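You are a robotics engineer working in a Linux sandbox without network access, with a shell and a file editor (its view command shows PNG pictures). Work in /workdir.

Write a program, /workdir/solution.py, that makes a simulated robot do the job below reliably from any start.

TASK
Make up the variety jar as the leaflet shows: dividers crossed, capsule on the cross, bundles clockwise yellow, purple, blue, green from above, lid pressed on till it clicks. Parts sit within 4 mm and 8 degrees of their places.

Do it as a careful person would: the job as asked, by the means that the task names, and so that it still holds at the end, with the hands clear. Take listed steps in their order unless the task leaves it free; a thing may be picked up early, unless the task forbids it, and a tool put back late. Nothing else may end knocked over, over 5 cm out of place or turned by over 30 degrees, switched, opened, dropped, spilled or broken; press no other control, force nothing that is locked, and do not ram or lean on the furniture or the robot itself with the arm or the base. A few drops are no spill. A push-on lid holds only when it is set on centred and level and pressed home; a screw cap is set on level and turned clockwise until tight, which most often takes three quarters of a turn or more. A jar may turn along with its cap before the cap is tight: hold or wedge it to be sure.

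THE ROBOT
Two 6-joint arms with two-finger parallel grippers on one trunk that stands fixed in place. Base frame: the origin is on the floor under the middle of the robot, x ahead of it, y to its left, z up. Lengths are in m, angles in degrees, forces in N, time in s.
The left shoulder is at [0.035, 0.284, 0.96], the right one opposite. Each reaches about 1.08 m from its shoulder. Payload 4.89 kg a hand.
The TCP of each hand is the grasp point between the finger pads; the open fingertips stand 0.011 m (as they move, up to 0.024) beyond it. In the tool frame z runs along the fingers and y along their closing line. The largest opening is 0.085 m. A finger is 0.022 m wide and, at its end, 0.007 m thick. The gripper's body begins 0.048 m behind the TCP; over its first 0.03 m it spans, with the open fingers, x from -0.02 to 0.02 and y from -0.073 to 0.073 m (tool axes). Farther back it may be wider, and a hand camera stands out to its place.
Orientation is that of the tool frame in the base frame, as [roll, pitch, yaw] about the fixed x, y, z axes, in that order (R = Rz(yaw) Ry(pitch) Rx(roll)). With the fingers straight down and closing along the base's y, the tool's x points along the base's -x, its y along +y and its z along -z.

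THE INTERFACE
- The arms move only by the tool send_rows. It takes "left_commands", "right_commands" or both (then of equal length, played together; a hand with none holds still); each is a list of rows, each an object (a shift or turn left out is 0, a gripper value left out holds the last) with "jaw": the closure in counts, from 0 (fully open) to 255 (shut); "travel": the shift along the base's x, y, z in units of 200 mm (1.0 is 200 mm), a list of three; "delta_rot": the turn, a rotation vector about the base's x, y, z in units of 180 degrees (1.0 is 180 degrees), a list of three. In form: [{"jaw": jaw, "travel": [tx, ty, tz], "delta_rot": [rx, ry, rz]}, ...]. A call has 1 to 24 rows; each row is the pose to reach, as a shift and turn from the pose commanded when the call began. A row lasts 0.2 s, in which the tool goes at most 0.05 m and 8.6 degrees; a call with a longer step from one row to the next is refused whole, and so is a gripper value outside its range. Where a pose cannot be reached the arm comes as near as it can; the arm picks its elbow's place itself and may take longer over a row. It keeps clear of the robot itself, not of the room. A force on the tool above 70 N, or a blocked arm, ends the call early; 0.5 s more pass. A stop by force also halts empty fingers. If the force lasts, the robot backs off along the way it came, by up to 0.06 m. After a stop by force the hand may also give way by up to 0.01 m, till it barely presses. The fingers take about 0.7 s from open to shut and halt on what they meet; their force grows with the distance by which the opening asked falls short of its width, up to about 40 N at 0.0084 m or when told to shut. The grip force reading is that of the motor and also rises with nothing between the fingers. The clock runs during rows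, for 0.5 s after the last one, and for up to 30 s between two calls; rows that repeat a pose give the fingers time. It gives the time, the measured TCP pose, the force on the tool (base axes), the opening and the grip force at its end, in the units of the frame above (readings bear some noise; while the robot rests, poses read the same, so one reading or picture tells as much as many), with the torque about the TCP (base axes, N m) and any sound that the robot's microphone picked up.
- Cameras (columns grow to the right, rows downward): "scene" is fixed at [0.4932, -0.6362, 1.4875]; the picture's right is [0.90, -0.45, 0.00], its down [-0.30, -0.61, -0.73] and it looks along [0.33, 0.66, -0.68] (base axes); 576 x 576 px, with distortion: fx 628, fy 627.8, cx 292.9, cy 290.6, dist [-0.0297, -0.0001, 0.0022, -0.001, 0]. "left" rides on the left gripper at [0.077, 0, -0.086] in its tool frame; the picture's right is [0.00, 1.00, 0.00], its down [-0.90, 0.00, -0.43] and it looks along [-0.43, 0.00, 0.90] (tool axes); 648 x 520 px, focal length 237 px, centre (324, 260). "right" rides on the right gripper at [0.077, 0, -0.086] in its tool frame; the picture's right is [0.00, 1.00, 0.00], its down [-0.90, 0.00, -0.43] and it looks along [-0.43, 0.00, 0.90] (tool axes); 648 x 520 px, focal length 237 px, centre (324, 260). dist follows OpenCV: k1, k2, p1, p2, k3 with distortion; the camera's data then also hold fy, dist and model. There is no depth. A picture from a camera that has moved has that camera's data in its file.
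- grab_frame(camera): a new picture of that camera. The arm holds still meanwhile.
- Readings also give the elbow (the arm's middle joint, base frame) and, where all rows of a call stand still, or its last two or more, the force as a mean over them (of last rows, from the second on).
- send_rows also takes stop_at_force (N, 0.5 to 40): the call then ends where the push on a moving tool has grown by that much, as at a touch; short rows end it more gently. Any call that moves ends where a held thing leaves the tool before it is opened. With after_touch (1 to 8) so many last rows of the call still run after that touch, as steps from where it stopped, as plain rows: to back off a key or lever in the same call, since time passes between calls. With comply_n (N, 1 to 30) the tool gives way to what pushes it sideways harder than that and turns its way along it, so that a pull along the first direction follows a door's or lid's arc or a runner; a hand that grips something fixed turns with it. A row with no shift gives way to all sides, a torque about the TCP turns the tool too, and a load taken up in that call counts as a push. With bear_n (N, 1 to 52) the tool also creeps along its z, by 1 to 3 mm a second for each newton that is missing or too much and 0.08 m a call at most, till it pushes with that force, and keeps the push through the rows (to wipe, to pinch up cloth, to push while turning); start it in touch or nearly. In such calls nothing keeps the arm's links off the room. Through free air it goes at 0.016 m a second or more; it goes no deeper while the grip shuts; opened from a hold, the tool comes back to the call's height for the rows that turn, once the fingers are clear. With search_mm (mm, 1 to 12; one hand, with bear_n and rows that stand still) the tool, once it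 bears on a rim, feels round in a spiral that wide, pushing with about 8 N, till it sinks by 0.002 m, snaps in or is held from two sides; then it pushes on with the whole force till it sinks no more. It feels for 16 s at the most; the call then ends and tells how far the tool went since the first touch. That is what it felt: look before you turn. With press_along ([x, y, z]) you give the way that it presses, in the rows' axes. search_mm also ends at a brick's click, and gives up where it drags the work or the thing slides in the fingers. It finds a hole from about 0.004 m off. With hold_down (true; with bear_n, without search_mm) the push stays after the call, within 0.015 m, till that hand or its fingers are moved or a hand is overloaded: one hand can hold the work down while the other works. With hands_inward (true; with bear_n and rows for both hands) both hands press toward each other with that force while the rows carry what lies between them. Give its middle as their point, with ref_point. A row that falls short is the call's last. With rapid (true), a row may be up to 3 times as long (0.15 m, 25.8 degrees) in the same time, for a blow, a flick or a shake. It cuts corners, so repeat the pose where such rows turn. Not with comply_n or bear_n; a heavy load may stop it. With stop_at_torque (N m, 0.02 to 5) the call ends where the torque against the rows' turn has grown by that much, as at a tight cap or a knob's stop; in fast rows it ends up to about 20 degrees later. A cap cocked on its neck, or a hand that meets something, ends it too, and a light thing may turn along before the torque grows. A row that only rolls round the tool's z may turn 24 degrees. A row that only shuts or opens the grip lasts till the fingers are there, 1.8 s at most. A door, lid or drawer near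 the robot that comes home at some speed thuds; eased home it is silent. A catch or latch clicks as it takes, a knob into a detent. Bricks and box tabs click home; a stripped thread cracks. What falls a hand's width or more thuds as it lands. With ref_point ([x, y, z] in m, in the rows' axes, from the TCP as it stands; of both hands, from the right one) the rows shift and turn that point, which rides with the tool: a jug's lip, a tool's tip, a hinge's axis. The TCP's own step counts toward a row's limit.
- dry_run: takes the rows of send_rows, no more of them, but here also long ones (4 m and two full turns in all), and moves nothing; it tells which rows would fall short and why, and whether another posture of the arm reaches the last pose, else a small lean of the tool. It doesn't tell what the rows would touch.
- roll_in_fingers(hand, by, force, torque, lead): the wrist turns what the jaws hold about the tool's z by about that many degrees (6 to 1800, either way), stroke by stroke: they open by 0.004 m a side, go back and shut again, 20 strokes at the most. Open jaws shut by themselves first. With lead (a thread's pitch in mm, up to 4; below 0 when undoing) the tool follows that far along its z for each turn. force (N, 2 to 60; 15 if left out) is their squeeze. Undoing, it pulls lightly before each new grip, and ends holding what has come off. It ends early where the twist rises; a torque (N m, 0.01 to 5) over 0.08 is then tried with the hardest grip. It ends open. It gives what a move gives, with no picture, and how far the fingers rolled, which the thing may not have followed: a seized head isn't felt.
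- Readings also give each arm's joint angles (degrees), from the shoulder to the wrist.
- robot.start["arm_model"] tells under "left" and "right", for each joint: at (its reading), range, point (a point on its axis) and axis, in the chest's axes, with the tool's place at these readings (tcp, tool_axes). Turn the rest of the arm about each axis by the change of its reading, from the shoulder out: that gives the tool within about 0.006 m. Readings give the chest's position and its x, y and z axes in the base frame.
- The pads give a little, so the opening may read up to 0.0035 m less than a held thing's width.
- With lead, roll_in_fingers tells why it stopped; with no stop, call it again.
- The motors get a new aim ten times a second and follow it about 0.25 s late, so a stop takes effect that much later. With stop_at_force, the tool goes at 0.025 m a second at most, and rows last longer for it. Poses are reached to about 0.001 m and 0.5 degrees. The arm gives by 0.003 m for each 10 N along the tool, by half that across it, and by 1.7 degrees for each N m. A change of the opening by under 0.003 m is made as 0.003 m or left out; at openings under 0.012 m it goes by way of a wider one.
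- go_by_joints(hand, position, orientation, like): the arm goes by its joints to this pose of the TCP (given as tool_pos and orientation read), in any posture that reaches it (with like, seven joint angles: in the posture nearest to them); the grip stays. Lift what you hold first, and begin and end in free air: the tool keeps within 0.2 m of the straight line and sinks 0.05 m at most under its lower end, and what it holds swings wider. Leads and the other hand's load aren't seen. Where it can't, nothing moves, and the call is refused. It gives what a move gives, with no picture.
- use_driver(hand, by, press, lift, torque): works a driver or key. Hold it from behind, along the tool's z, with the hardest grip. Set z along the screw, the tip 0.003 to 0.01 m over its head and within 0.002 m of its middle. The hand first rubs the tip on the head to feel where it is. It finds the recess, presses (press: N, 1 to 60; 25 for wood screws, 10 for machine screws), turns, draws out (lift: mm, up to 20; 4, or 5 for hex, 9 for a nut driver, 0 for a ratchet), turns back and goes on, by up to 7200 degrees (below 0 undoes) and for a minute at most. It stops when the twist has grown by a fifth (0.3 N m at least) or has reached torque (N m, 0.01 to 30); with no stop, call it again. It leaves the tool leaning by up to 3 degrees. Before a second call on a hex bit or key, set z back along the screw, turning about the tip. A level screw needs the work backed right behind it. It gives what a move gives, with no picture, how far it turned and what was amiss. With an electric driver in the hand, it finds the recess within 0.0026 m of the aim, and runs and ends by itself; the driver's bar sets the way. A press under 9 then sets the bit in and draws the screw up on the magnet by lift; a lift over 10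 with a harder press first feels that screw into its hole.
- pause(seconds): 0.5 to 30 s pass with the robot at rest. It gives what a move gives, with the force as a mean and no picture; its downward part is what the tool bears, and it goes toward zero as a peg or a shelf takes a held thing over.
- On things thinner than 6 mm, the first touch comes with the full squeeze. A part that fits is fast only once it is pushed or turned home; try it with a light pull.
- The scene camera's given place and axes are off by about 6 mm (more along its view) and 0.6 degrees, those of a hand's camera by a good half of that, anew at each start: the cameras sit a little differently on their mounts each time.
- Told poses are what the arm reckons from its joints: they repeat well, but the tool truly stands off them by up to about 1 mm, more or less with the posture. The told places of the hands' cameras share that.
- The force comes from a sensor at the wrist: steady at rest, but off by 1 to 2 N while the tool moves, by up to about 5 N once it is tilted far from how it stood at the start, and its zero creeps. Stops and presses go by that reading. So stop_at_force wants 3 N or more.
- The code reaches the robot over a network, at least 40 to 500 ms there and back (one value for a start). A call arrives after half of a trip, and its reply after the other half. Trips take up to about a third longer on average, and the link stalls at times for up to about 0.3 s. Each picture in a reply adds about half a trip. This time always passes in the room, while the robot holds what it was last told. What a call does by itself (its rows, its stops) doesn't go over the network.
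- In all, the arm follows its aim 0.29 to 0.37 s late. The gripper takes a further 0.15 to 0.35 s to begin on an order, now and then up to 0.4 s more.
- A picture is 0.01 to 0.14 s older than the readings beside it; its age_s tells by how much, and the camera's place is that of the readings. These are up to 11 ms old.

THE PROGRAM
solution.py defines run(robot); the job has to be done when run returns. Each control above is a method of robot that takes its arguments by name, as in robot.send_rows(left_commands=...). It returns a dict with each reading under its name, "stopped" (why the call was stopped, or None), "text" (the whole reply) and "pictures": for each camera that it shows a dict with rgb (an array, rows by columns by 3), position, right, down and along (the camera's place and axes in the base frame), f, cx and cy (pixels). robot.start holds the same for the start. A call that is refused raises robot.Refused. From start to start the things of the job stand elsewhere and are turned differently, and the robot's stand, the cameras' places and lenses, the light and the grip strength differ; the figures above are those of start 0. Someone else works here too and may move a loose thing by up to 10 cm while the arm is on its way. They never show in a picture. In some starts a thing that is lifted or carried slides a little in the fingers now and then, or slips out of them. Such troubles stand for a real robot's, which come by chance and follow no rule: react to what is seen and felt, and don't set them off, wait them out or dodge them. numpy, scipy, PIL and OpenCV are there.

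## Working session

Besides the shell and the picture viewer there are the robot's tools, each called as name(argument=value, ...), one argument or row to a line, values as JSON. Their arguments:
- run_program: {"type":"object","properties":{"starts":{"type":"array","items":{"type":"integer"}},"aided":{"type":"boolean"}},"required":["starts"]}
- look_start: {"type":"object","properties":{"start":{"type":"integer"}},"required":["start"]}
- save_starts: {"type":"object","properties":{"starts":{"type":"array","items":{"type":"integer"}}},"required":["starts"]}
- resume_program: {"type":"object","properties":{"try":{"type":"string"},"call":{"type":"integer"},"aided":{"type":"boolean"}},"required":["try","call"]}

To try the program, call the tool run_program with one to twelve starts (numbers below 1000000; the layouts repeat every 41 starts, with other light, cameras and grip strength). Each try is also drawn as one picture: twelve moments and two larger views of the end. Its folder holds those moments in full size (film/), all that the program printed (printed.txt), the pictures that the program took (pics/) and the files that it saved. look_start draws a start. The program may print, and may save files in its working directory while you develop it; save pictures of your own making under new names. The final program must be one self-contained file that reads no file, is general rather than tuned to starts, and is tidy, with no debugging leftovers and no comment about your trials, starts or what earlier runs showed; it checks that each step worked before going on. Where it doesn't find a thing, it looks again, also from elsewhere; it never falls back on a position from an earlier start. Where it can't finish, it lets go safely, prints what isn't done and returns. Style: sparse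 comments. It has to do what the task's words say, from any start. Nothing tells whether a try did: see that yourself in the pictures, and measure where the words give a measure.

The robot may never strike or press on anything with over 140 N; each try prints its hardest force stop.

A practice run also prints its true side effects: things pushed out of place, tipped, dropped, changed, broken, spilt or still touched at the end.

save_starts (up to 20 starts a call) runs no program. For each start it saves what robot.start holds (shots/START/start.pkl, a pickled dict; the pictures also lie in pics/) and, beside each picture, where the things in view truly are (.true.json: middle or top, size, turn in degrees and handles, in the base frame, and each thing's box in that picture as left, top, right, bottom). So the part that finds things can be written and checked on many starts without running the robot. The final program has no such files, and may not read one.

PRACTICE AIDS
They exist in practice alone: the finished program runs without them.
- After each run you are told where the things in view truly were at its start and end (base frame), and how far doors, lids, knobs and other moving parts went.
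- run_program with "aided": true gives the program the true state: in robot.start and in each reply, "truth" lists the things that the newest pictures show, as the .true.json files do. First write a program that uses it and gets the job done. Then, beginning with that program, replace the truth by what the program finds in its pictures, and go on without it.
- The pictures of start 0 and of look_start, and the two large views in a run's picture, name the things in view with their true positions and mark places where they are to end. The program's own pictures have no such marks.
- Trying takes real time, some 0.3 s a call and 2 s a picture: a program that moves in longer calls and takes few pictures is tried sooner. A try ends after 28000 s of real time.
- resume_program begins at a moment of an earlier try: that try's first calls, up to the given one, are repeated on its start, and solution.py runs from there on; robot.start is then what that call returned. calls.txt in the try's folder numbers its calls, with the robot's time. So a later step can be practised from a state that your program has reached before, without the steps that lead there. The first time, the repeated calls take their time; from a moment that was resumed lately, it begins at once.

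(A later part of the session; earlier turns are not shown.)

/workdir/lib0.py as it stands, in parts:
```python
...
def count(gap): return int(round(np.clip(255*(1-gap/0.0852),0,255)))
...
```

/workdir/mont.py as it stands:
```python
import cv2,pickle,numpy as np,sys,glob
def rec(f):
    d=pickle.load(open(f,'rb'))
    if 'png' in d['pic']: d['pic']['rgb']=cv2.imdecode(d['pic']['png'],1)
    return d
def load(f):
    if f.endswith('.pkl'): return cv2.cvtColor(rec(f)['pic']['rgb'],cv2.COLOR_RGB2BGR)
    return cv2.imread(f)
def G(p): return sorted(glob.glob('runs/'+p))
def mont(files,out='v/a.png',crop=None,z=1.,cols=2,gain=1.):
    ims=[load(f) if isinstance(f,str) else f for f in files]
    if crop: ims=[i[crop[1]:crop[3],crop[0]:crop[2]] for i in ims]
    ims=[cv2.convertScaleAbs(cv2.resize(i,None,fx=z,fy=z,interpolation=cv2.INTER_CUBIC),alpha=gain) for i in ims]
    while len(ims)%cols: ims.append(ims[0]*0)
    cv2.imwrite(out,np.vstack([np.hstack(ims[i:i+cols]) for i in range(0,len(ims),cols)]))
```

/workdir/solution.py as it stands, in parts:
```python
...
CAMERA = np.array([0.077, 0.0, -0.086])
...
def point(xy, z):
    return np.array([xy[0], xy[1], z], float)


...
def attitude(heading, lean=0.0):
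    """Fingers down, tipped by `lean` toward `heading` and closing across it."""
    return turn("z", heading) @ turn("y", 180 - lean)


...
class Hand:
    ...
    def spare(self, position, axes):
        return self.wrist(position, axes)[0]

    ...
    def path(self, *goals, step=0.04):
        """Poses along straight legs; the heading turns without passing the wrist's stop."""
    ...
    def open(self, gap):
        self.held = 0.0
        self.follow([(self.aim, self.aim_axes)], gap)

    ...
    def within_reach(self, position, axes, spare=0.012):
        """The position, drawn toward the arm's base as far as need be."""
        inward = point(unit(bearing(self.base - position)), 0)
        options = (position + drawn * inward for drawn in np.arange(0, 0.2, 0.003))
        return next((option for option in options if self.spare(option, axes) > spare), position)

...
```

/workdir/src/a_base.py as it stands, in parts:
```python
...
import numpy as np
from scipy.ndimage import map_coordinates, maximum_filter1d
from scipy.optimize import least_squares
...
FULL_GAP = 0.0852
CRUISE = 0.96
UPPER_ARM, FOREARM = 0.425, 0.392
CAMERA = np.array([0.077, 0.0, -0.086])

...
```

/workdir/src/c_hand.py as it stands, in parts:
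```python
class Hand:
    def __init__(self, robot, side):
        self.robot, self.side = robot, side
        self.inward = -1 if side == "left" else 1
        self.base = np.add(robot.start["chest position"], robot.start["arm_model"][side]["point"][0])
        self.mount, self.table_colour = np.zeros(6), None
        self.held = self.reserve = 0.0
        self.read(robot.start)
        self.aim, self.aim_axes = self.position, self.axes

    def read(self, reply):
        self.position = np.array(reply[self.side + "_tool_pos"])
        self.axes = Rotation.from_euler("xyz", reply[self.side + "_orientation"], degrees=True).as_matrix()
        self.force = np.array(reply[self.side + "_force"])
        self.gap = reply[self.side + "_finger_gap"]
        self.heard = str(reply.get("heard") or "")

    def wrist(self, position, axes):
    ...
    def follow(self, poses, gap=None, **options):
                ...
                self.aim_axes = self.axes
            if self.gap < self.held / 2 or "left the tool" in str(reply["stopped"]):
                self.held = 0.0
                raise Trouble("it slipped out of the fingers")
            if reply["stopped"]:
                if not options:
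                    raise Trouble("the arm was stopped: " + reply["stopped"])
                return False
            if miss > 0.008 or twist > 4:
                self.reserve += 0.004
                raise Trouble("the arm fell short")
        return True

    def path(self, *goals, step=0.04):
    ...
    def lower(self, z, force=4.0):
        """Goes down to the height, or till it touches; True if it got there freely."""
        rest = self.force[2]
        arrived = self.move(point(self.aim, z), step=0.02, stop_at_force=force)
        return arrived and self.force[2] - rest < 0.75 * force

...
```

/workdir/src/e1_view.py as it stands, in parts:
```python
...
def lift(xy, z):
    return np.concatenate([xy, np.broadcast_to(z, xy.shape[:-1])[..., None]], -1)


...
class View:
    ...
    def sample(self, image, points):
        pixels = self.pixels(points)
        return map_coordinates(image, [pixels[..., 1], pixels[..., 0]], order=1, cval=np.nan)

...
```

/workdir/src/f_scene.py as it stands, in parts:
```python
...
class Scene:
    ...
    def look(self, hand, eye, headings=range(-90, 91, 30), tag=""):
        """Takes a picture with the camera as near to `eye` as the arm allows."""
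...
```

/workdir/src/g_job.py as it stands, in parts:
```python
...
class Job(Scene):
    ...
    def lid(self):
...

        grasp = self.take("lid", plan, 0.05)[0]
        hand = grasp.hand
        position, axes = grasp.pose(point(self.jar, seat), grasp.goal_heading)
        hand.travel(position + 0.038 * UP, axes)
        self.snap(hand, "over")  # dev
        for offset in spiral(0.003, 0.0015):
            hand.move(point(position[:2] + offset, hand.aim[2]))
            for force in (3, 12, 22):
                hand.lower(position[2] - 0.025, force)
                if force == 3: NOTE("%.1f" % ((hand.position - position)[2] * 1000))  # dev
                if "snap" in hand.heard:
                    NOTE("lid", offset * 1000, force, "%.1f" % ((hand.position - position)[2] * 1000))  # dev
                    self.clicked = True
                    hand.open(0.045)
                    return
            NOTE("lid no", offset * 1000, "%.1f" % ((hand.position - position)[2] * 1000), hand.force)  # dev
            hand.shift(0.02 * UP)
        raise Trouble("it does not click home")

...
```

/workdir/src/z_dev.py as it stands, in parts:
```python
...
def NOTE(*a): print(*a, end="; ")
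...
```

```bash
cd /workdir && cat src/e4_fit.py src/f_scene.py; cat build.sh xb.sh cn.sh src/x_exp.py inp.py
```

```text
BUNDLE_OUTLINE = rings((0.018, -0.096), (0.018, -0.025), (0.0135, -0.007), count=24)
LID_OUTLINE = rings((0.051, -LID_HEIGHT), (LID_RADIUS, 0.012 - LID_HEIGHT), count=60)
FAN = circle(72)


def patch_reach(view, tint, points, margin):
    """How far the tint reaches in each direction of the picture, within a margin round the points."""
    zoom, pixels = 3, view.pixels(points)
    low = np.clip(pixels.min(0) - margin - 2, 0, None).astype(int)
    high = np.clip(pixels.max(0) + margin + 3, 0, None).astype(int)
    window = np.nan_to_num(view.mask(tint)[low[1]:high[1], low[0]:high[0]])
    if min(window.shape) < 3:
        return None
    window = cv2.resize(window, None, fx=zoom, fy=zoom) > 0.5
    gate = np.zeros(window.shape, np.uint8)
    hull = cv2.convexHull(((pixels - low + 0.5) * zoom).astype(np.int32))
    cv2.fillConvexPoly(gate, hull, 1)
    cv2.polylines(gate, [hull], True, 1, int(2 * margin * zoom))
    count, labels, stats, _ = cv2.connectedComponentsWithStats(gate * window)
    areas = stats[1:, cv2.CC_STAT_AREA]
    if count < 2 or areas.max() < 8 * zoom ** 2:
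        return None
    kept = np.r_[False, areas > 4 * zoom ** 2][labels].astype(np.uint8)
    edge = (cv2.convexHull(cv2.findNonZero(kept))[:, 0] + 0.5) / zoom - 0.5 + low
    return (edge @ FAN.T).max(0)


def fit_outline(views, tint, shape, start, spread, margins):
    """Fits the outline of the convex `shape(x)` to the tint's patch; gives x and the mean miss in pixels."""
    start, x = np.array(start, float), np.full(len(start) + 1, 0.05)

    def misses(x):
        points = shape(start + x[:-1] * spread)
        return np.concatenate([((view.pixels(points) @ FAN.T).max(0) + x[-1] - reach)[shown] / 0.6
                               for view, reach, shown in patches] + [2 * x])

    for margin in margins:
        points, patches = shape(start + x[:-1] * spread), []
        for view in views:
            reach, pixels = patch_reach(view, tint, points, margin), view.pixels(points)
            if reach is None:
                continue
            beyond = pixels[(pixels @ FAN.T).argmax(0)] + 2 * FAN
            shown = np.isfinite(map_coordinates(view.blind, beyond.T[::-1], order=1, cval=np.nan))
            shown &= reach < (pixels @ FAN.T).max(0) + margin - 0.7
            if shown.sum() >= 18:
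                patches.append((view, reach, shown))
        if not patches:
            return start, np.inf
        limit = np.r_[np.full(len(start), 4), 1]
        fit = least_squares(misses, x, bounds=(-limit, limit), loss="soft_l1")
        x = fit.x
    return start + x[:-1] * spread, 0.6 * abs(fit.fun[:-len(x)]).mean()


def fit_upright(view, tint, outline, top, rise=0.0002):
    """Where the top of an upright round part is, and the miss; its height may be off by `rise`."""
    return fit_outline([view], tint, lambda x: x + outline, top, np.array([0.01, 0.01, rise]), (10, 4, 2.5))


def card_points(x, across, down):
    """Points on a card whose top edge has its middle at x[:3], and which has the yaw x[3] and the lean x[4]."""
    return x[:3] + np.c_[across, np.zeros(len(down)), np.negative(down)] @ (turn("z", x[3]) @ turn("x", x[4])).T


def fit_card(views, card):
    def shape(x):
        face = card_points(x, np.array([-1, 1, -1, 1]) * CARD / 2, [0, 0] + 2 * [CARD_TOP - STAND_TOP + 0.002])
        return np.vstack([face + side * point(0.001 * unit(x[3] + 90), 0) for side in (-1, 1)])
    return fit_outline(views, "pink", shape, card, np.array([0.01, 0.01, 0.0002, 10, 1.5]), (14, 6, 3))


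def ridge(distance):
    return (1 - distance ** 2) * np.exp(-distance ** 2 / 2)


def match(view, image, middle, reach, size, step, patterns):
    """Slides patterns over the picture, laid flat at the height of `middle`; gives the best score, place and label.

    `patterns(offsets, blur)` yields labels and kernels.
    """
    inner, outer = round(size / step), round((size + reach) / step)
    cells = middle[:2] + grid((-outer, outer + 1), (-outer, outer + 1), 1) * step
    flat = view.sample(image, lift(cells, middle[2]))
    flat = np.where(np.isfinite(flat), flat, np.nan_to_num(flat).mean()).astype(np.float32)
    blur, best = 0.7 * (view.eye[2] - middle[2]) / view.matrix[0, 0], (-1.0, None, None)
    for label, kernel in patterns(grid((-inner, inner + 1), (-inner, inner + 1), 1) * step, blur):
        kernel = kernel - abs(kernel) * kernel.sum() / abs(kernel).sum()
        score = cv2.matchTemplate(flat, (2 * kernel / abs(kernel).sum()).astype(np.float32), cv2.TM_CCORR)
        if score.max() > best[0]:
            best = score.max(), cells[inner:-inner, inner:-inner].reshape(-1, 2)[score.argmax()], label
    return best


def fit_crimps(view, top, reach):
    """The score and the middle of the pentagon that a bundle's five crimped ends form."""
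    def pentagons(offsets, blur):
        for phase in range(0, 72, 6):
            along = (offsets @ turn("z", phase)[:2, :2] @ circle(5).T).max(-1)
            yield phase, ridge((along - 0.012) / (blur + 0.0005)) * (np.linalg.norm(offsets, axis=-1) < 1.13 * along)
    return match(view, np.log(view.rgb.min(2) + 12), top, reach, 0.02, 0.0003, pentagons)[:2]


def fit_disc(view, top, reach):
    """The score and the middle of the white disc on the capsule."""
    def disc(offsets, blur):
        distance = (np.linalg.norm(offsets, axis=-1) - 0.0066) / (blur + 0.0003)
        yield None, distance * np.exp(-distance ** 2 / 2)
    red, blue = view.rgb[..., 0], view.rgb[..., 2]
    return match(view, (red - blue) / (red + blue + 20), top, reach, 0.01, 0.0001, disc)[:2]


def fit_cross(view, jar):
    """The score, the middle and the yaw of the crossed dividers' top edges."""
    def crosses(offsets, blur):
        for yaw in np.arange(-14, 14.1, 1.0):
            distances = abs(offsets @ turn("z", yaw)[:2, :2])
            yield yaw, ridge(distances.min(-1) / (blur + 0.0005)) * (abs(distances.max(-1) - 0.03) < 0.017)
    return match(view, np.log(view.rgb[..., ::2].sum(2) + 20), point(jar, CROSS_TOP), 0.007, 0.05, 0.0003, crosses)


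def fit_edge(view, jar):
    """The score, the middle and the yaw of the top edge of a lone divider in the jar."""
    def edges(offsets, blur):
        for yaw in range(0, 180, 2):
            along, across = abs(offsets @ turn("z", yaw)[:2, :2]).transpose(2, 0, 1)
            ends = (along < 0.003) | (along > 0.051)
            yield yaw, ridge(across / (blur + 0.0005)) * np.where(ends, -1, 1) * (along < 0.055)
    return match(view, np.log(view.rgb[..., ::2].sum(2) + 20), point(jar, 0.849), 0.03, 0.055, 0.0005, edges)


def patches(view, tint, z, least):
    """The middle, the yaw and the sides of each large patch of the tint, laid flat at the height."""
    _, labels, stats, _ = cv2.connectedComponentsWithStats((view.mask(tint) > 0.5).astype(np.uint8))
    for label in 1 + np.flatnonzero(stats[1:, cv2.CC_STAT_AREA] > least):
        cells = view.ground(np.argwhere(labels == label)[:, ::-1], z)
        middle, sides, yaw = cv2.minAreaRect(cells.astype(np.float32) * 1000)
        yield np.array(middle) / 1000, yaw + 90 * (sides[1] > sides[0]), np.sort(sides) / 1000


def share(view, tint, points):
    return np.nan_to_num(view.sample(view.mask(tint), points)).mean()


def slot_contrast(view, card, low, high):
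    """How much the card's middle differs from its face, between these distances from its top edge."""
    across, down = np.meshgrid(np.linspace(-0.009, 0.009, 19), np.linspace(low, high, 6))
    spots = card_points(card, across.ravel(), down.ravel()).reshape(6, 19, 3)
    profile = np.array([view.sample(np.log(view.rgb[..., k] + 8), spots).mean(0) for k in range(3)]).T
    return np.linalg.norm(profile[7:12] - np.r_[profile[:3], profile[-3:]].mean(0), axis=1).max()


def standing_cards(view):
    """The dividers that stand in the wooden stand and show a face, by name."""
    cards = {}
    for middle, yaw, sides in patches(view, "pink", 0.83, 120):
        if not 0.075 < sides[1] < 0.15:
            continue
        card, miss = fit_card([view], np.r_[middle, CARD_TOP, yaw, 0])
        face = card_points(card, *grid((-0.045, 0.046), (0.005, 0.07), 0.01).reshape(-1, 2).T)
        beside = [lift(card[:2] + grid((-0.04, 0.041), (y, y + 0.003), 0.004) @ turn("z", -card[3])[:2, :2], STAND_TOP)
                  for y in (-0.012, 0.012)]
        if (miss < 2 and share(view, "pink", face) > 0.8 and max(share(view, "warm", p) for p in beside) > 0.7
                and 0.025 < abs((view.eye - card[:3])[:2] @ unit(card[3] + 90)) < 0.17):
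            slot_up = slot_contrast(view, card, 0, 0.02) > 0.65 * slot_contrast(view, card, 0.055, 0.072)
            cards[FIRST if slot_up else SECOND] = card
    return cards


def slit_yaw(view, top):
    """The yaw of the slits in the capsule's foot."""
    foot = top - CAPSULE_HEIGHT * UP
    facing, angles = bearing(view.eye - foot), np.arange(-64, 65.0)
    wall = np.array([lift(CAPSULE_RADIUS * unit(facing + angles).T, z) for z in (0.003, 0.0045, 0.006)])
    red = np.nan_to_num(view.sample(view.rgb[..., 0] - view.rgb[..., 1], foot + wall)).mean(0)
    gaps = 1 - red / maximum_filter1d(red, 41).clip(1)
    yaws = np.arange(-45, 45, 0.5)
    weights = np.exp(-(wrap(angles - yaws[:, None], 90) / 8) ** 2) * np.cos(np.radians(angles))
    return facing + yaws[(weights @ gaps / weights.sum(1)).argmax()]


OPEN_HAND = gripper_points(FULL_GAP)
TABLE_CELLS = grid((0.6, 1.1), (-0.68, 0.68), 0.004).reshape(-1, 2)
TOPS = {"jar": JAR_RIM, "stand": STAND_TOP, "capsule": TABLE + CAPSULE_HEIGHT, "lid": TABLE + LID_HEIGHT,
        **dict.fromkeys(QUARTERS, BUNDLE_TOP)}
LEAST_LIKENESS = {"jar": 0.35, "stand": 0.06, "capsule": 0.03, "lid": 0.3, **dict.fromkeys(QUARTERS, 0.1)}


def measure(view, name, top):
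    """The top of a round part that stands near `top`; None if it does not show there."""
    if name == "lid":
        top, miss = fit_upright(view, "warm", LID_OUTLINE, top)
        return top if miss < 1.2 else None
    score, middle = fit_disc(view, top, 0.01) if name == "capsule" else fit_crimps(view, top, 0.026)
    return point(middle, top[2]) if score > (0.09 if name == "capsule" else 0.2) else None


class Scene:
    """What is known of the table, and the looks that keep it up to date."""

    def __init__(self, robot):
        self.robot = robot
        self.hands = [Hand(robot, "left"), Hand(robot, "right")]
        self.out = list(self.hands)
        self.tops, self.card_yaws, self.placed = {}, {}, []
        self.jar = self.holder = self.leaflet = self.stand = self.inside = None
        self.surveys = 0

    def use(self, hand):
        """Clears the table for this hand."""
        for other in self.out:
            if other is not hand:
                other.park()
        self.out = [hand] if hand else []

    def snap(self, hand, tag=""):
        reply = self.robot.grab_frame(camera=hand.side)
        SAVE(hand, reply, tag)  # dev
        return View(reply["pictures"][hand.side], hand)

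    def obstacles(self, but=None):
        solids = [lambda p: p[:, 2] - TABLE + 0.008,
                  cylinder(self.jar, JAR_OUTER, JAR_RIM), cylinder(self.holder, HOLDER_RADIUS, HOLDER_TOP)]
        if self.leaflet:
            solids.append(board(*self.leaflet))
        if self.stand:
            solids.append(block(*self.stand, np.array([0.06, 0.05]), STAND_TOP))
        for name, top in self.tops.items():
            if name in self.card_yaws and name != but:
                solids.append(block(top[:2], self.card_yaws[name], np.array([CARD / 2, 0.002]), top[2]))
            elif name not in (but, "stand"):
                radius = {"lid": LID_RADIUS, "capsule": CAPSULE_RADIUS}.get(name, BUNDLE_RADIUS)
                solids.append(cylinder(top[:2], radius, top[2]))
        return solids

    def look(self, hand, eye, headings=range(-90, 91, 30), tag=""):
        """Takes a picture with the camera as near to `eye` as the arm allows."""
        poses, solids = [], self.obstacles()
        for heading, lean in itertools.product(headings, (0, 7, 14)):
            axes = attitude(heading, lean)
            wanted = eye - axes @ CAMERA
            position = hand.within_reach(wanted, axes)
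            cost = np.linalg.norm(position - wanted) + abs(heading) / 5000 + lean / 2000
            unfit = hand.spare(position, axes) < 0 or hand.clearance(position, axes, OPEN_HAND, solids) < 0.015
            poses.append((cost + unfit, position, axes))
        self.use(hand)
        hand.travel(*min(poses, key=lambda pose: pose[0])[1:], level=0.94, gap=FULL_GAP)
        return self.snap(hand, tag)

    def off_jar(self, cells):
        return cells if self.jar is None else cells[np.hypot(*(cells - self.jar).T) > JAR_OUTER]

    def survey(self):
        """Looks over the whole table, each time from other places, and notes what stands where."""
        places = [((0.79, 0.42), (0.77, 0.11)), ((0.7, 0.3), (0.74, -0.03)),
                  ((0.8, 0.53), (0.81, 0.23))][self.surveys % 3]
        self.surveys += 1
        views = []
        for hand in sorted(self.hands, key=lambda hand: hand not in self.out):
            self.use(hand)
            for x, y in places:
                hand.travel(np.array([x, -y * hand.inward, 1.11]), attitude(0, 6), gap=FULL_GAP)
                views.append(self.snap(hand, "survey"))
            if hand.table_colour is None:
                hand.table_colour = np.mean([view.table_colour() for view in views[-2:]], 0)
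        self.leaflet = find_leaflet(views) or self.leaflet
        for name in LOOKS:
            if name not in self.placed and (name != "jar" or self.jar is None):
                middle, score = vote(views, name, self.off_jar(TABLE_CELLS))
                self.tops.pop(name, None)
                if score > LEAST_LIKENESS[name]:
                    self.tops[name] = point(middle, TOPS[name])
        if "jar" in self.tops:
            self.jar = self.holder = self.tops.pop("jar")[:2]
        return views

    def calibrate(self):
        """Finds the jar and, from its rim, how each camera sits on its hand."""
        pending = list(self.hands)
        for _ in range(3):
            self.survey()
            for hand in pending[::-1] if self.jar is not None else ():
                views = [self.look(hand, point(self.jar - back * unit(heading), height), [heading], "cal")
                         for heading, back, height in ((0, 0.02, 1.14), (0, 0.09, 1.04), (80, 0.02, 1.04),
                                                       (0, 0.02, 1.04), (-80, 0.02, 1.04))]
                found = calibrate(views, vote(views[:1], "jar", around(self.jar, 0.03, 0.003))[0])
                if found:
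                    hand.mount, self.jar = found
                    self.holder = self.jar
                    pending.remove(hand)
            if not pending:
                return
            self.jar = None
        raise Trouble("the jar was not found")

    def inspect(self, hand):
        """The view into the jar by this hand, taken anew if anything has been put in since."""
        if self.inside is None or self.inside.hand is not hand:
            for headings in (range(-90, 91, 30), (-60, 60)):
                view = self.look(hand, point(self.jar, 1.04), headings, "inside")
                middle = fit_rim(view, self.jar)
                if middle is not None:
                    self.jar, self.inside = middle, view
                    return view
            raise Trouble("the jar's rim does not show")
        return self.inside

    def cross(self, hand):
        """The middle and the yaw of the crossed dividers; None if they are not crossed."""
        score, middle, yaw = fit_cross(self.inspect(hand), self.jar)
        return (middle, yaw) if score > 0.22 else None

    def nearer(self, place):
        return self.hands[int(place[1] < 0)]

    def locate_card(self, name, hand):
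        for back in (0.06, 0.11, -0.06):
            middle = self.tops.get(name, self.tops.get("stand"))
            if middle is None:
                break
            heading = wrap(self.card_yaws.get(name, 90) + 90, 180)
            view = self.look(hand, point(middle[:2] - back * unit(heading), 1.03), [heading], "stand")
            cards = {key: card for key, card in standing_cards(view).items()
                     if key not in self.placed and np.linalg.norm(card[:2] - self.jar) > HOLDER_RADIUS}
            for key, card in cards.items():
                self.tops[key], self.card_yaws[key] = card[:3], card[3]
            if len(cards) == 2:
                self.stand = (cards[FIRST][:2] + cards[SECOND][:2]) / 2, cards[FIRST][3]
            if name in cards and np.linalg.norm(self.tops[name][:2] - middle[:2]) < 0.07:
                return True
        return False

    def relocate(self, name, view):
        """Measures a round part anew, near where it stood; False if it is not to be seen."""
        top = self.tops.pop(name)
        middle, score = vote([view], name, self.off_jar(around(top[:2], 0.13, 0.004)))
        found = measure(view, name, point(middle, top[2])) if score > LEAST_LIKENESS[name] else None
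        if found is not None:
            self.tops[name] = found
        return found is not None

    def locate(self, name, hand):
        """Measures the part from close by."""
        if name in (FIRST, SECOND):
            if self.locate_card(name, hand):
                return
        else:
            for _ in range(3):
                top = self.tops[name]
                aside = unit(bearing(top[:2] - self.jar) + 90)
                aside *= 0.07 * np.sign(aside @ (hand.base - top)[:2]) * (name == "capsule")
                eye = point(top[:2] + aside, 1.025)
                if not self.relocate(name, self.look(hand, eye, tag="top_" + name)):
                    break
                if np.linalg.norm(self.tops[name] - top) < 0.02:
                    return
        self.forget(name)
        raise Trouble("it is not where it was")

    def forget(self, name):
        self.tops.pop(name, None)
        self.card_yaws.pop(name, None)

    def unmoved(self, name, view):
        """Whether the part still stands where it was measured."""
        top = self.tops[name]
        if name in self.card_yaws:
            edge = top + lift(grid((-0.045, 0.046), (-0.003, 0.0031), 0.001) @ turn("z", -self.card_yaws[name])[:2, :2], 0.0)
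            pink = view.sample(view.mask("pink"), edge)
            return np.nan_to_num(pink).max(1)[np.isfinite(pink).all(1)].mean() > 0.6
        if name in QUARTERS:
            seen, miss = fit_upright(view, name, BUNDLE_OUTLINE, top)
            return miss < 14 and np.linalg.norm(seen - top) < 0.012
        seen = measure(view, name, top)
        if seen is not None:
            self.tops[name] = seen
        return seen is not None and np.linalg.norm(seen - top) < 0.003


#!/bin/bash
cd /workdir/src && cat a_base.py b_shape.py c_hand.py d_plan.py e1_view.py e2_see.py e3_find.py e4_fit.py f_scene.py g_job.py z_dev.py > ../solution.py && python3 -m py_compile ../solution.py && wc -l ../solution.py
#!/bin/bash
cd /workdir && ./build.sh >/dev/null && cat src/x_exp.py - >> solution.py
#!/bin/bash
# call number of the n-th saved picture
grep grab_frame runs/$1/calls.txt | sed -n "$2p"
def mk(robot, side):
    if "arm_model" not in robot.start:
        robot.start["arm_model"] = {"left": {"point": [[0.06, 0.42, 0]]}, "right": {"point": [[0.06, -0.42, 0]]}}
    return Hand(robot, side)
def tr(robot, cam="left", names=("slotted", "stand")):
    T = robot.grab_frame(camera=cam)["truth"]
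    return [(t["name"][-4:], np.round(np.array(t["centre"]) * 1000).astype(int).tolist(), t["tilt"], t["yaw"]) for t in T if any(n in t["name"] for n in names)]

def revive(robot, d, placed, hand=None):
    """A Job as it stood in an earlier try."""
    import glob, pickle, types
    st = pickle.load(open(f"/workdir/shots/{int(d.split('start')[1]) % 41}/start.pkl", "rb"))
    robot.start.setdefault("arm_model", st["arm_model"])
    job = Job(robot)
    recs = [pickle.load(open(f, "rb")) for f in sorted(glob.glob(f"/workdir/runs/{d}/*.pkl"))]
    for r in recs:
        h = job.hands[r["side"] == "right"]
        if r["mount"].any(): h.mount = r["mount"]
        if r["tc"] is not None: h.table_colour = r["tc"]
    job.jar = job.holder = np.array([t for r in recs for t in r["truth"] if "variety" in t["name"]][0]["centre"][:2])
    job.placed = list(placed)
    return job

def bundles_in(job, hand):
    T = job.robot.grab_frame(camera=hand.side)["truth"]
    out = []
    for t in T:
        e = np.array(t["centre"][:2]) - job.jar0
        if "small bundle" in t["name"] and np.hypot(*e) < 0.05:
            out.append((tuple(np.sign(e).astype(int).tolist()), np.round((e - 0.022 * np.sign(e)) * 1000).astype(int).tolist(), round(t["centre"][2] * 1000), t["tilt"]))
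    return out
def four(robot, d):
    job = revive(robot, d, [FIRST, SECOND, "capsule"]); job.jar0 = job.jar.copy()
    job.survey()
    for c in QUARTERS:
        job.cur = QUARTERS[c]
        job.place(c, partial(job.bundle, c))
    print("\nEND", [b[1] for b in bundles_in(job, job.out[0])])
from dev import *
import collections
R=collections.defaultdict(list)
for v in V('0[23][37]_*/*inside*')+V('024_*/*inside*'):
    if v.eye[2]>1.06: continue
    T=v.truth
    jt=[t for t in T if 'variety' in t['name']]
    if not jt: continue
    jar=fit_rim(v,np.array(jt[0]['centre'][:2]))
    if jar is None: continue
    inj=lambda k:[t for t in T if k in t['name'] and np.linalg.norm(t['centre'][:2]-jar)<0.05]
    n=len(inj('slotted')); cap=len(inj('capsule')); B=inj('small bundle')
    if n<2 and not B:
        s,m,y=fit_edge(v,jar); R['edge',n].append(s)
        if (n==0 and s>0.1) or (n==1 and s<0.24): print('edge',v.f,n,s,y)
    s,m,y=fit_cross(v,jar); R['cross',max(n,2*bool(B))].append(s)
    if 0.08<s<0.3: print('cross',v.f,n,s,y)
    if s>0.15:
        if not B: R['disc',cap].append(fit_disc(v,point(m,CROSS_TOP+CAPSULE_HEIGHT-CAPSULE_SLOT),0.002)[0])
        for c,q in QUARTERS.items():
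            p=m+0.022*np.array(q)
            there=any(np.linalg.norm(t['centre'][:2]-p)<0.012 for t in B)
            R['crimp',int(there)].append(fit_crimps(v,point(p,0.86),0.006)[0])
for k in sorted(R): print(k,len(R[k]),np.sort(R[k])[[0,1,len(R[k])//2,-2,-1]])
```

```bash
cd /workdir && cat dev.py | head -50; ls shots | wc -l; ls shots/0 shots/0/pics; cat > /tmp/t.py <<'EOF'
import sys; sys.path.insert(0,'/workdir')
from solution import *
import pickle, json, glob, types
for s in sorted(map(int, __import__('os').listdir('/workdir/shots'))):
    st=pickle.load(open(f'/workdir/shots/{s}/start.pkl','rb'))
    T=json.load(open(glob.glob(f'/workdir/shots/{s}/**/*scene*.true.json',recursive=True)[0]))
    T=T if isinstance(T,list) else T.get('things',T)
    jar=np.array([t for t in T if 'variety' in t['name']][0]['centre'][:2])
    rb=types.SimpleNamespace(start=st)
    out=[]
    for side in ('left','right'):
        h=Hand(rb,side)
        row=[]
        for lean in (0,7,14):
            best=[]
            for heading in range(-90,91,30):
                axes=attitude(heading,lean); w=point(jar,1.04)-axes@CAMERA
                p=h.within_reach(w,axes); best.append((round(1000*np.linalg.norm(p-w))+1000*(h.spare(p,axes)<0),abs(heading),heading))
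            row.append(min(best)[::2])
        out.append(row)
    print(s,jar,out)
EOF
python3 /tmp/t.py
```

```text
import json,pickle,glob,sys,os,types,warnings
warnings.simplefilter('ignore')
from mont import *
for f in ['a_base','b_shape','c_hand','d_plan','e1_view']+[x for x in ['e2_see','e3_find','e4_fit'] if os.path.exists('src/'+x+'.py')]:
    exec(open('src/'+f+'.py').read())
def shot(s,c):
    st=pickle.load(open(f'shots/{s}/start.pkl','rb'))
    return st['pictures'][c], json.load(open(f'shots/{s}/pics/000_{c}.true.json'))['things']
class Run:
    def __init__(s,d):
        s.d=d; s.hands={k:types.SimpleNamespace(side=k,mount=np.zeros(6),table_colour=None) for k in ('left','right')}
        for k,h in s.hands.items():
            v=s.views(k+'_survey')
            if v: h.table_colour=np.median([x.table_colour() for x in v],0)
    def views(s,tag):
        out=[]
        for f in G(f'{s.d}/*{tag}*.pkl'):
            r=rec(f); h=s.hands[r['side']]; h.gap,h.position,h.axes=r['gap'],r['p'],r['R']
            v=View(r['pic'],h); v.truth=r['truth']; v.f=f; out.append(v)
        return out
    def truth(s,name,tag='survey'):
        out=[]
        for f in G(f'{s.d}/*{tag}*.pkl'):
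            for t in rec(f)['truth'] or []:
                if name in t['name'] and not any(np.linalg.norm(np.subtract(t['centre'],o['centre']))<0.004 for o in out): out.append(t)
        return out
D20=[f'020_start{k}' for k in (1,4,5,6,8,10,12,13)]
PAL=dict(yellow=(0,255,255),green=(0,255,0),blue=(255,100,0),purple=(255,0,160),orange=(0,128,255),pink=(200,150,255),lid=(0,0,200),wood=(90,130,130),white=(255,255,255))
def classes(v):
    out=np.zeros(v.rgb.shape,np.float32); best=np.zeros(v.rgb.shape[:2])
    for k,c in PAL.items():
        m=np.nan_to_num(v.mask(k)); w=m>best
        out[w]=(m[...,None]*np.array(c))[w]; best=np.maximum(best,m)
    out[np.isnan(v.blind)]=v.rgb[np.isnan(v.blind)][:,::-1]*.7+(40,0,0)
    return out.astype(np.uint8)
def bgr(v): return np.ascontiguousarray(v.rgb[...,::-1]).astype(np.uint8)
def crun(d):
    r=Run(d); jar=np.array(r.truth('variety','cal')[0]['centre'][:2]); r.jar={}
    f=f'v/cal_{d}.pkl'
    if not os.path.exists(f):
        pickle.dump({s:calibrate(r.views(s+'_cal'),jar) for s in ('left','right')},open(f,'wb'))
    for s,(m,c) in pickle.load(open(f,'rb')).items(): r.hands[s].mount=m; r.jar[s]=c
    return r
def zoom(v,P,half=60,z=4,lines=(),gain=1.3,im=None):
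    c=v.pixels(P); x0,y0=int(c[0])-half,int(c[1])-half
    im=bgr(v) if im is None else im
    M=np.array([[z,0,-x0*z+(z-1)/2],[0,z,-y0*z+(z-1)/2]],float)
    o=cv2.convertScaleAbs(cv2.warpAffine(im,M,(2*half*z,2*half*z),flags=cv2.INTER_CUBIC),alpha=gain)
    for L in lines:
        q=(v.pixels(L)@M[:,:2].T+M[:,2])
20
shots/0:
pics
start.pkl

shots/0/pics:
000_left.json
000_left.png
000_left.true.json
000_right.json
000_right.png
000_right.true.json
000_scene.json
000_scene.png
000_scene.true.json
0 [0.775 0.03 ] [[(np.int64(0), 30), (np.int64(0), 0), (np.int64(0), 0)], [(np.int64(0), -60), (np.int64(0), -30), (np.int64(0), 0)]]
1 [0.775 0.08 ] [[(np.int64(0), 0), (np.int64(0), 0), (np.int64(0), 0)], [(np.int64(0), -60), (np.int64(0), -60), (np.int64(0), -60)]]
2 [0.775 0.03 ] [[(np.int64(0), 30), (np.int64(0), 0), (np.int64(0), 0)], [(np.int64(0), -60), (np.int64(0), -30), (np.int64(0), 0)]]
3 [0.775 0.03 ] [[(np.int64(0), 30), (np.int64(0), 0), (np.int64(0), 0)], [(np.int64(0), -60), (np.int64(0), -30), (np.int64(0), 0)]]
4 [0.775 0.03 ] [[(np.int64(0), 30), (np.int64(0), 0), (np.int64(0), 0)], [(np.int64(0), -60), (np.int64(0), -30), (np.int64(0), 0)]]
5 [0.775 0.03 ] [[(np.int64(0), 30), (np.int64(0), 0), (np.int64(0), 0)], [(np.int64(0), -60), (np.int64(0), -30), (np.int64(0), 0)]]
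6 [0.775 0.13 ] [[(np.int64(0), 0), (np.int64(0), 0), (np.int64(0), 0)], [(np.int64(0), -90), (np.int64(0), -90), (np.int64(9), -90)]]
7 [ 0.775 -0.07 ] [[(np.int64(0), 60), (np.int64(0), 60), (np.int64(0), 60)], [(np.int64(0), 0), (np.int64(0), 0), (np.int64(0), 0)]]
8 [0.775 0.08 ] [[(np.int64(0), 0), (np.int64(0), 0), (np.int64(0), 0)], [(np.int64(0), -60), (np.int64(0), -60), (np.int64(0), -60)]]
9 [ 0.875 -0.02 ] [[(np.int64(15), 90), (np.int64(27), 90), (np.int64(39), 90)], [(np.int64(0), -90), (np.int64(9), -90), (np.int64(21), -90)]]
10 [0.775 0.08 ] [[(np.int64(0), 0), (np.int64(0), 0), (np.int64(0), 0)], [(np.int64(0), -60), (np.int64(0), -60), (np.int64(0), -60)]]Traceback (most recent call last):
  File "/tmp/t.py", line 8, in <module>
    jar=np.array([t for t in T if 'variety' in t['name']][0]['centre'][:2])
                 ~~~~~~~~~~~~~~~~~~~~~~~~~~~~~~~~~~~~~~~~^^^
IndexError: list index out of range
```

```bash
cd /workdir && python3 - <<'EOF'
import re
def sub(f,a,b,n=1):
    s=open('src/'+f).read(); assert s.count(a)>=1,(f,a); open('src/'+f,'w').write(s.replace(a,b))
sub('f_scene.py','def look(self, hand, eye, headings=range(-90, 91, 30), tag=""):','def look(self, hand, eye, headings=HEADINGS, leans=(0, 7, 14), tag=""):')
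sub('f_scene.py','itertools.product(headings, (0, 7, 14))','itertools.product(headings, leans)')
sub('f_scene.py','[heading], "cal")','[heading], tag="cal")')
sub('f_scene.py','[heading], "stand")','[heading], tag="stand")')
sub('f_scene.py','''for headings in (range(-90, 91, 30), (-60, 60)):
                view = self.look(hand, point(self.jar, 1.04), headings, "inside")''','''for headings in (HEADINGS, (-75, 75)):
                view = self.look(hand, point(self.jar, 1.04), headings, [0], tag="inside")''')
sub('f_scene.py','OPEN_HAND = ','HEADINGS = range(-90, 91, 30)\nOPEN_HAND = ')
sub('e4_fit.py','''    flat = np.where(np.isfinite(flat), flat, np.nan_to_num(flat).mean()).astype(np.float32)
''','''    known = np.isfinite(flat)
    total, weight = (cv2.blur(np.float32(part), (2 * inner + 1,) * 2) for part in (np.nan_to_num(flat), known))
    flat = np.where(known, flat, total / weight.clip(1e-6)).astype(np.float32)
''') if False else None
sub('c_hand.py','''        self.heard = str(reply.get("heard") or "")
''','''        self.heard += str(reply.get("heard") or "")
''')
sub('c_hand.py','''        self.held = self.reserve = 0.0
''','''        self.held = self.reserve = 0.0
        self.heard = ""
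''')
sub('c_hand.py','''            if miss > 0.008 or twist > 4:
                self.reserve += 0.004
''','''            if miss > 0.008 or twist > 4:
                if options and self.spare(*chunk[-1]) > 0.01 and np.linalg.norm(self.force) > 8:
                    return False
                self.reserve += 0.004
''') if False else None
EOF
sed -n 225,240p runs/057_start59/calls.txt | cut -c1-260; grep -n "lid" runs/057_start5[345]/printed.txt | sed 's/.*lid \[/lid [/' | cut -c1-200; for d in runs/037_* runs/057_* runs/033_*; do grep -o "[-0-9.]*; lid \[[^;]*" $d/printed.txt; done
```

```text
225 476.7 s send_rows
226 476.9 s grab_frame
227 479.2 s send_rows
228 480.9 s send_rows
229 481.1 s grab_frame
230 482.7 s send_rows
231 487.1 s send_rows
232 488.2 s send_rows
233 488.4 s grab_frame
234 489.6 s send_rows
235 492.2 s send_rows
236 493.6 s send_rows
237 495.5 s send_rows
238 499.9 s send_rows
239 501.6 s send_rows
240 502.8 s send_rows
lid [0. 0.] 12 0.3; 
lid [0. 0.] 12 -0.2; 
lid [0. 0.] 12 0.4; 
1.1; lid [0. 0.] 12 -0.1
1.4; lid [0. 0.] 12 0.3
-4.7; lid [0. 0.] 12 -6.1
0.9; lid [0. 0.] 12 -0.3
1.7; lid [0. 0.] 12 0.4
1.4; lid [0. 0.] 12 0.1
1.7; lid [0. 0.] 12 0.3
1.1; lid [0. 0.] 12 0.0
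1.4; lid [0. 0.] 12 0.3
0.9; lid [0. 0.] 12 -0.2
1.5; lid [0. 0.] 12 0.4
1.2; lid [0. 0.] 12 0.0
1.3; lid [0. 0.] 12 0.2
1.5; lid [0. 0.] 12 -0.3
5.4; lid [0. 0.] 12 4.2
1.5; lid [0. 0.] 12 0.4
1.4; lid [0. 0.] 12 0.1
1.0; lid [0. 0.] 12 -0.2
-5.4; lid [0. 0.] 12 -6.9
1.3; lid [0. 0.] 12 0.1
1.6; lid [0. 0.] 12 -0.2
1.1; lid [0. 0.] 12 0.1
1.7; lid [0. 0.] 12 0.6
1.5; lid [0. 0.] 12 -0.4
```

```bash
cd /workdir && cat > sub.py <<'EOF'
def sub(f,a,b):
    s=open('/workdir/src/'+f).read(); assert s.count(a)==1,(f,a,s.count(a)); open('/workdir/src/'+f,'w').write(s.replace(a,b))
EOF
python3 - <<'EOF'
from sub import sub
sub('c_hand.py','''            if miss > 0.008 or twist > 4:
''','''            if miss > 0.008 + GIVE * np.linalg.norm(self.force) or twist > 4:
''')
sub('a_base.py','''CRUISE = 0.96
''','''CRUISE = 0.96
GIVE = 0.0003
''')
sub('g_job.py','''            for force in (3, 12, 22):
                hand.lower(position[2] - 0.025, force)
                if force == 3: NOTE("%.1f" % ((hand.position - position)[2] * 1000))  # dev
                if "snap" in hand.heard:
                    NOTE("lid", offset * 1000, force, "%.1f" % ((hand.position - position)[2] * 1000))  # dev
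                    self.clicked = True
                    hand.open(0.045)
                    return
''','''            hand.heard = ""
            for force, stroke in ((3, 0.06), (14, 0.011), (24, 0.014)):
                with suppress(Trouble):
                    hand.lower(hand.position[2] - stroke, force)
                if force == 3: NOTE("%.1f" % ((hand.position - position)[2] * 1000))  # dev
                if "snap" in hand.heard:
                    NOTE("lid", offset * 1000, force, "%.1f" % ((hand.position - position)[2] * 1000))  # dev
                    self.clicked = True
                    hand.open(0.045)
                    return
''')
sub('e4_fit.py','''    flat = np.where(np.isfinite(flat), flat, np.nan_to_num(flat).mean()).astype(np.float32)
''','''    flat = np.float32(flat)
''') if False else None
sub('e4_fit.py','''    flat = view.sample(image, lift(cells, middle[2]))
    flat = np.where(np.isfinite(flat), flat, np.nan_to_num(flat).mean()).astype(np.float32)
''','''    flat = view.sample(image, lift(cells, middle[2]))
    nearest = distance_transform_edt(np.isnan(flat), return_distances=False, return_indices=True)
    filling = gaussian_filter(np.nan_to_num(flat[tuple(nearest)]), 0.003 / step)
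    flat = np.where(np.isnan(flat), filling, flat).astype(np.float32)
''')
sub('a_base.py','import map_coordinates,','import distance_transform_edt, gaussian_filter, map_coordinates,')
EOF
./build.sh; sed -i "s/for v in V('0\[23\]\[37\]_\*\/\*inside\*')+V('024_\*\/\*inside\*')/for v in V('0[35]7_*\/*inside*')/" inp.py; time python3 inp.py
```

```text
1338 ../solution.py
Still running in the background as job /tmp/bash_jobs.1000/ebef7fe1ced2 (pid 8536).
```

```bash
cat /tmp/bash_jobs.1000/ebef7fe1ced2/stdout /tmp/bash_jobs.1000/ebef7fe1ced2/stderr
```

```text
1338 ../solution.py
cross runs/057_start57/058_right_inside.pkl 2 0.29429448 -2.0
cross runs/057_start57/059_right_inside.pkl 2 0.28881484 -2.0
cross runs/057_start57/067_left_inside.pkl 2 0.26605374 -1.0
edge runs/057_start60/028_left_inside.pkl 1 0.12849787 0
edge runs/057_start60/036_right_inside.pkl 1 0.14210638 0
edge runs/057_start60/044_right_inside.pkl 1 0.14324571 0
edge runs/057_start60/052_right_inside.pkl 1 0.14240256 178
edge runs/057_start60/060_right_inside.pkl 1 0.13649859 0
edge runs/057_start60/068_right_inside.pkl 1 0.14031823 0
edge runs/057_start60/076_right_inside.pkl 1 0.13721082 0
edge runs/057_start60/084_right_inside.pkl 1 0.13532071 0
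('crimp', 0) 522 [0.01 0.01 0.06 0.08 0.08]
('crimp', 1) 394 [0.33 0.33 0.62 0.75 0.75]
('cross', 0) 21 [0.   0.   0.01 0.01 0.02]
('cross', 1) 28 [0.03 0.03 0.05 0.07 0.07]
('cross', 2) 229 [0.27 0.29 0.47 0.67 0.69]
('disc', 0) 30 [0.01 0.01 0.02 0.04 0.05]
('disc', 1) 53 [0.33 0.33 0.39 0.42 0.42]
('edge', 0) 21 [0.04 0.04 0.05 0.07 0.08]
('edge', 1) 28 [0.13 0.14 0.38 0.43 0.46]

real	10m57.400s
user	10m37.078s
sys	0m16.978s
```

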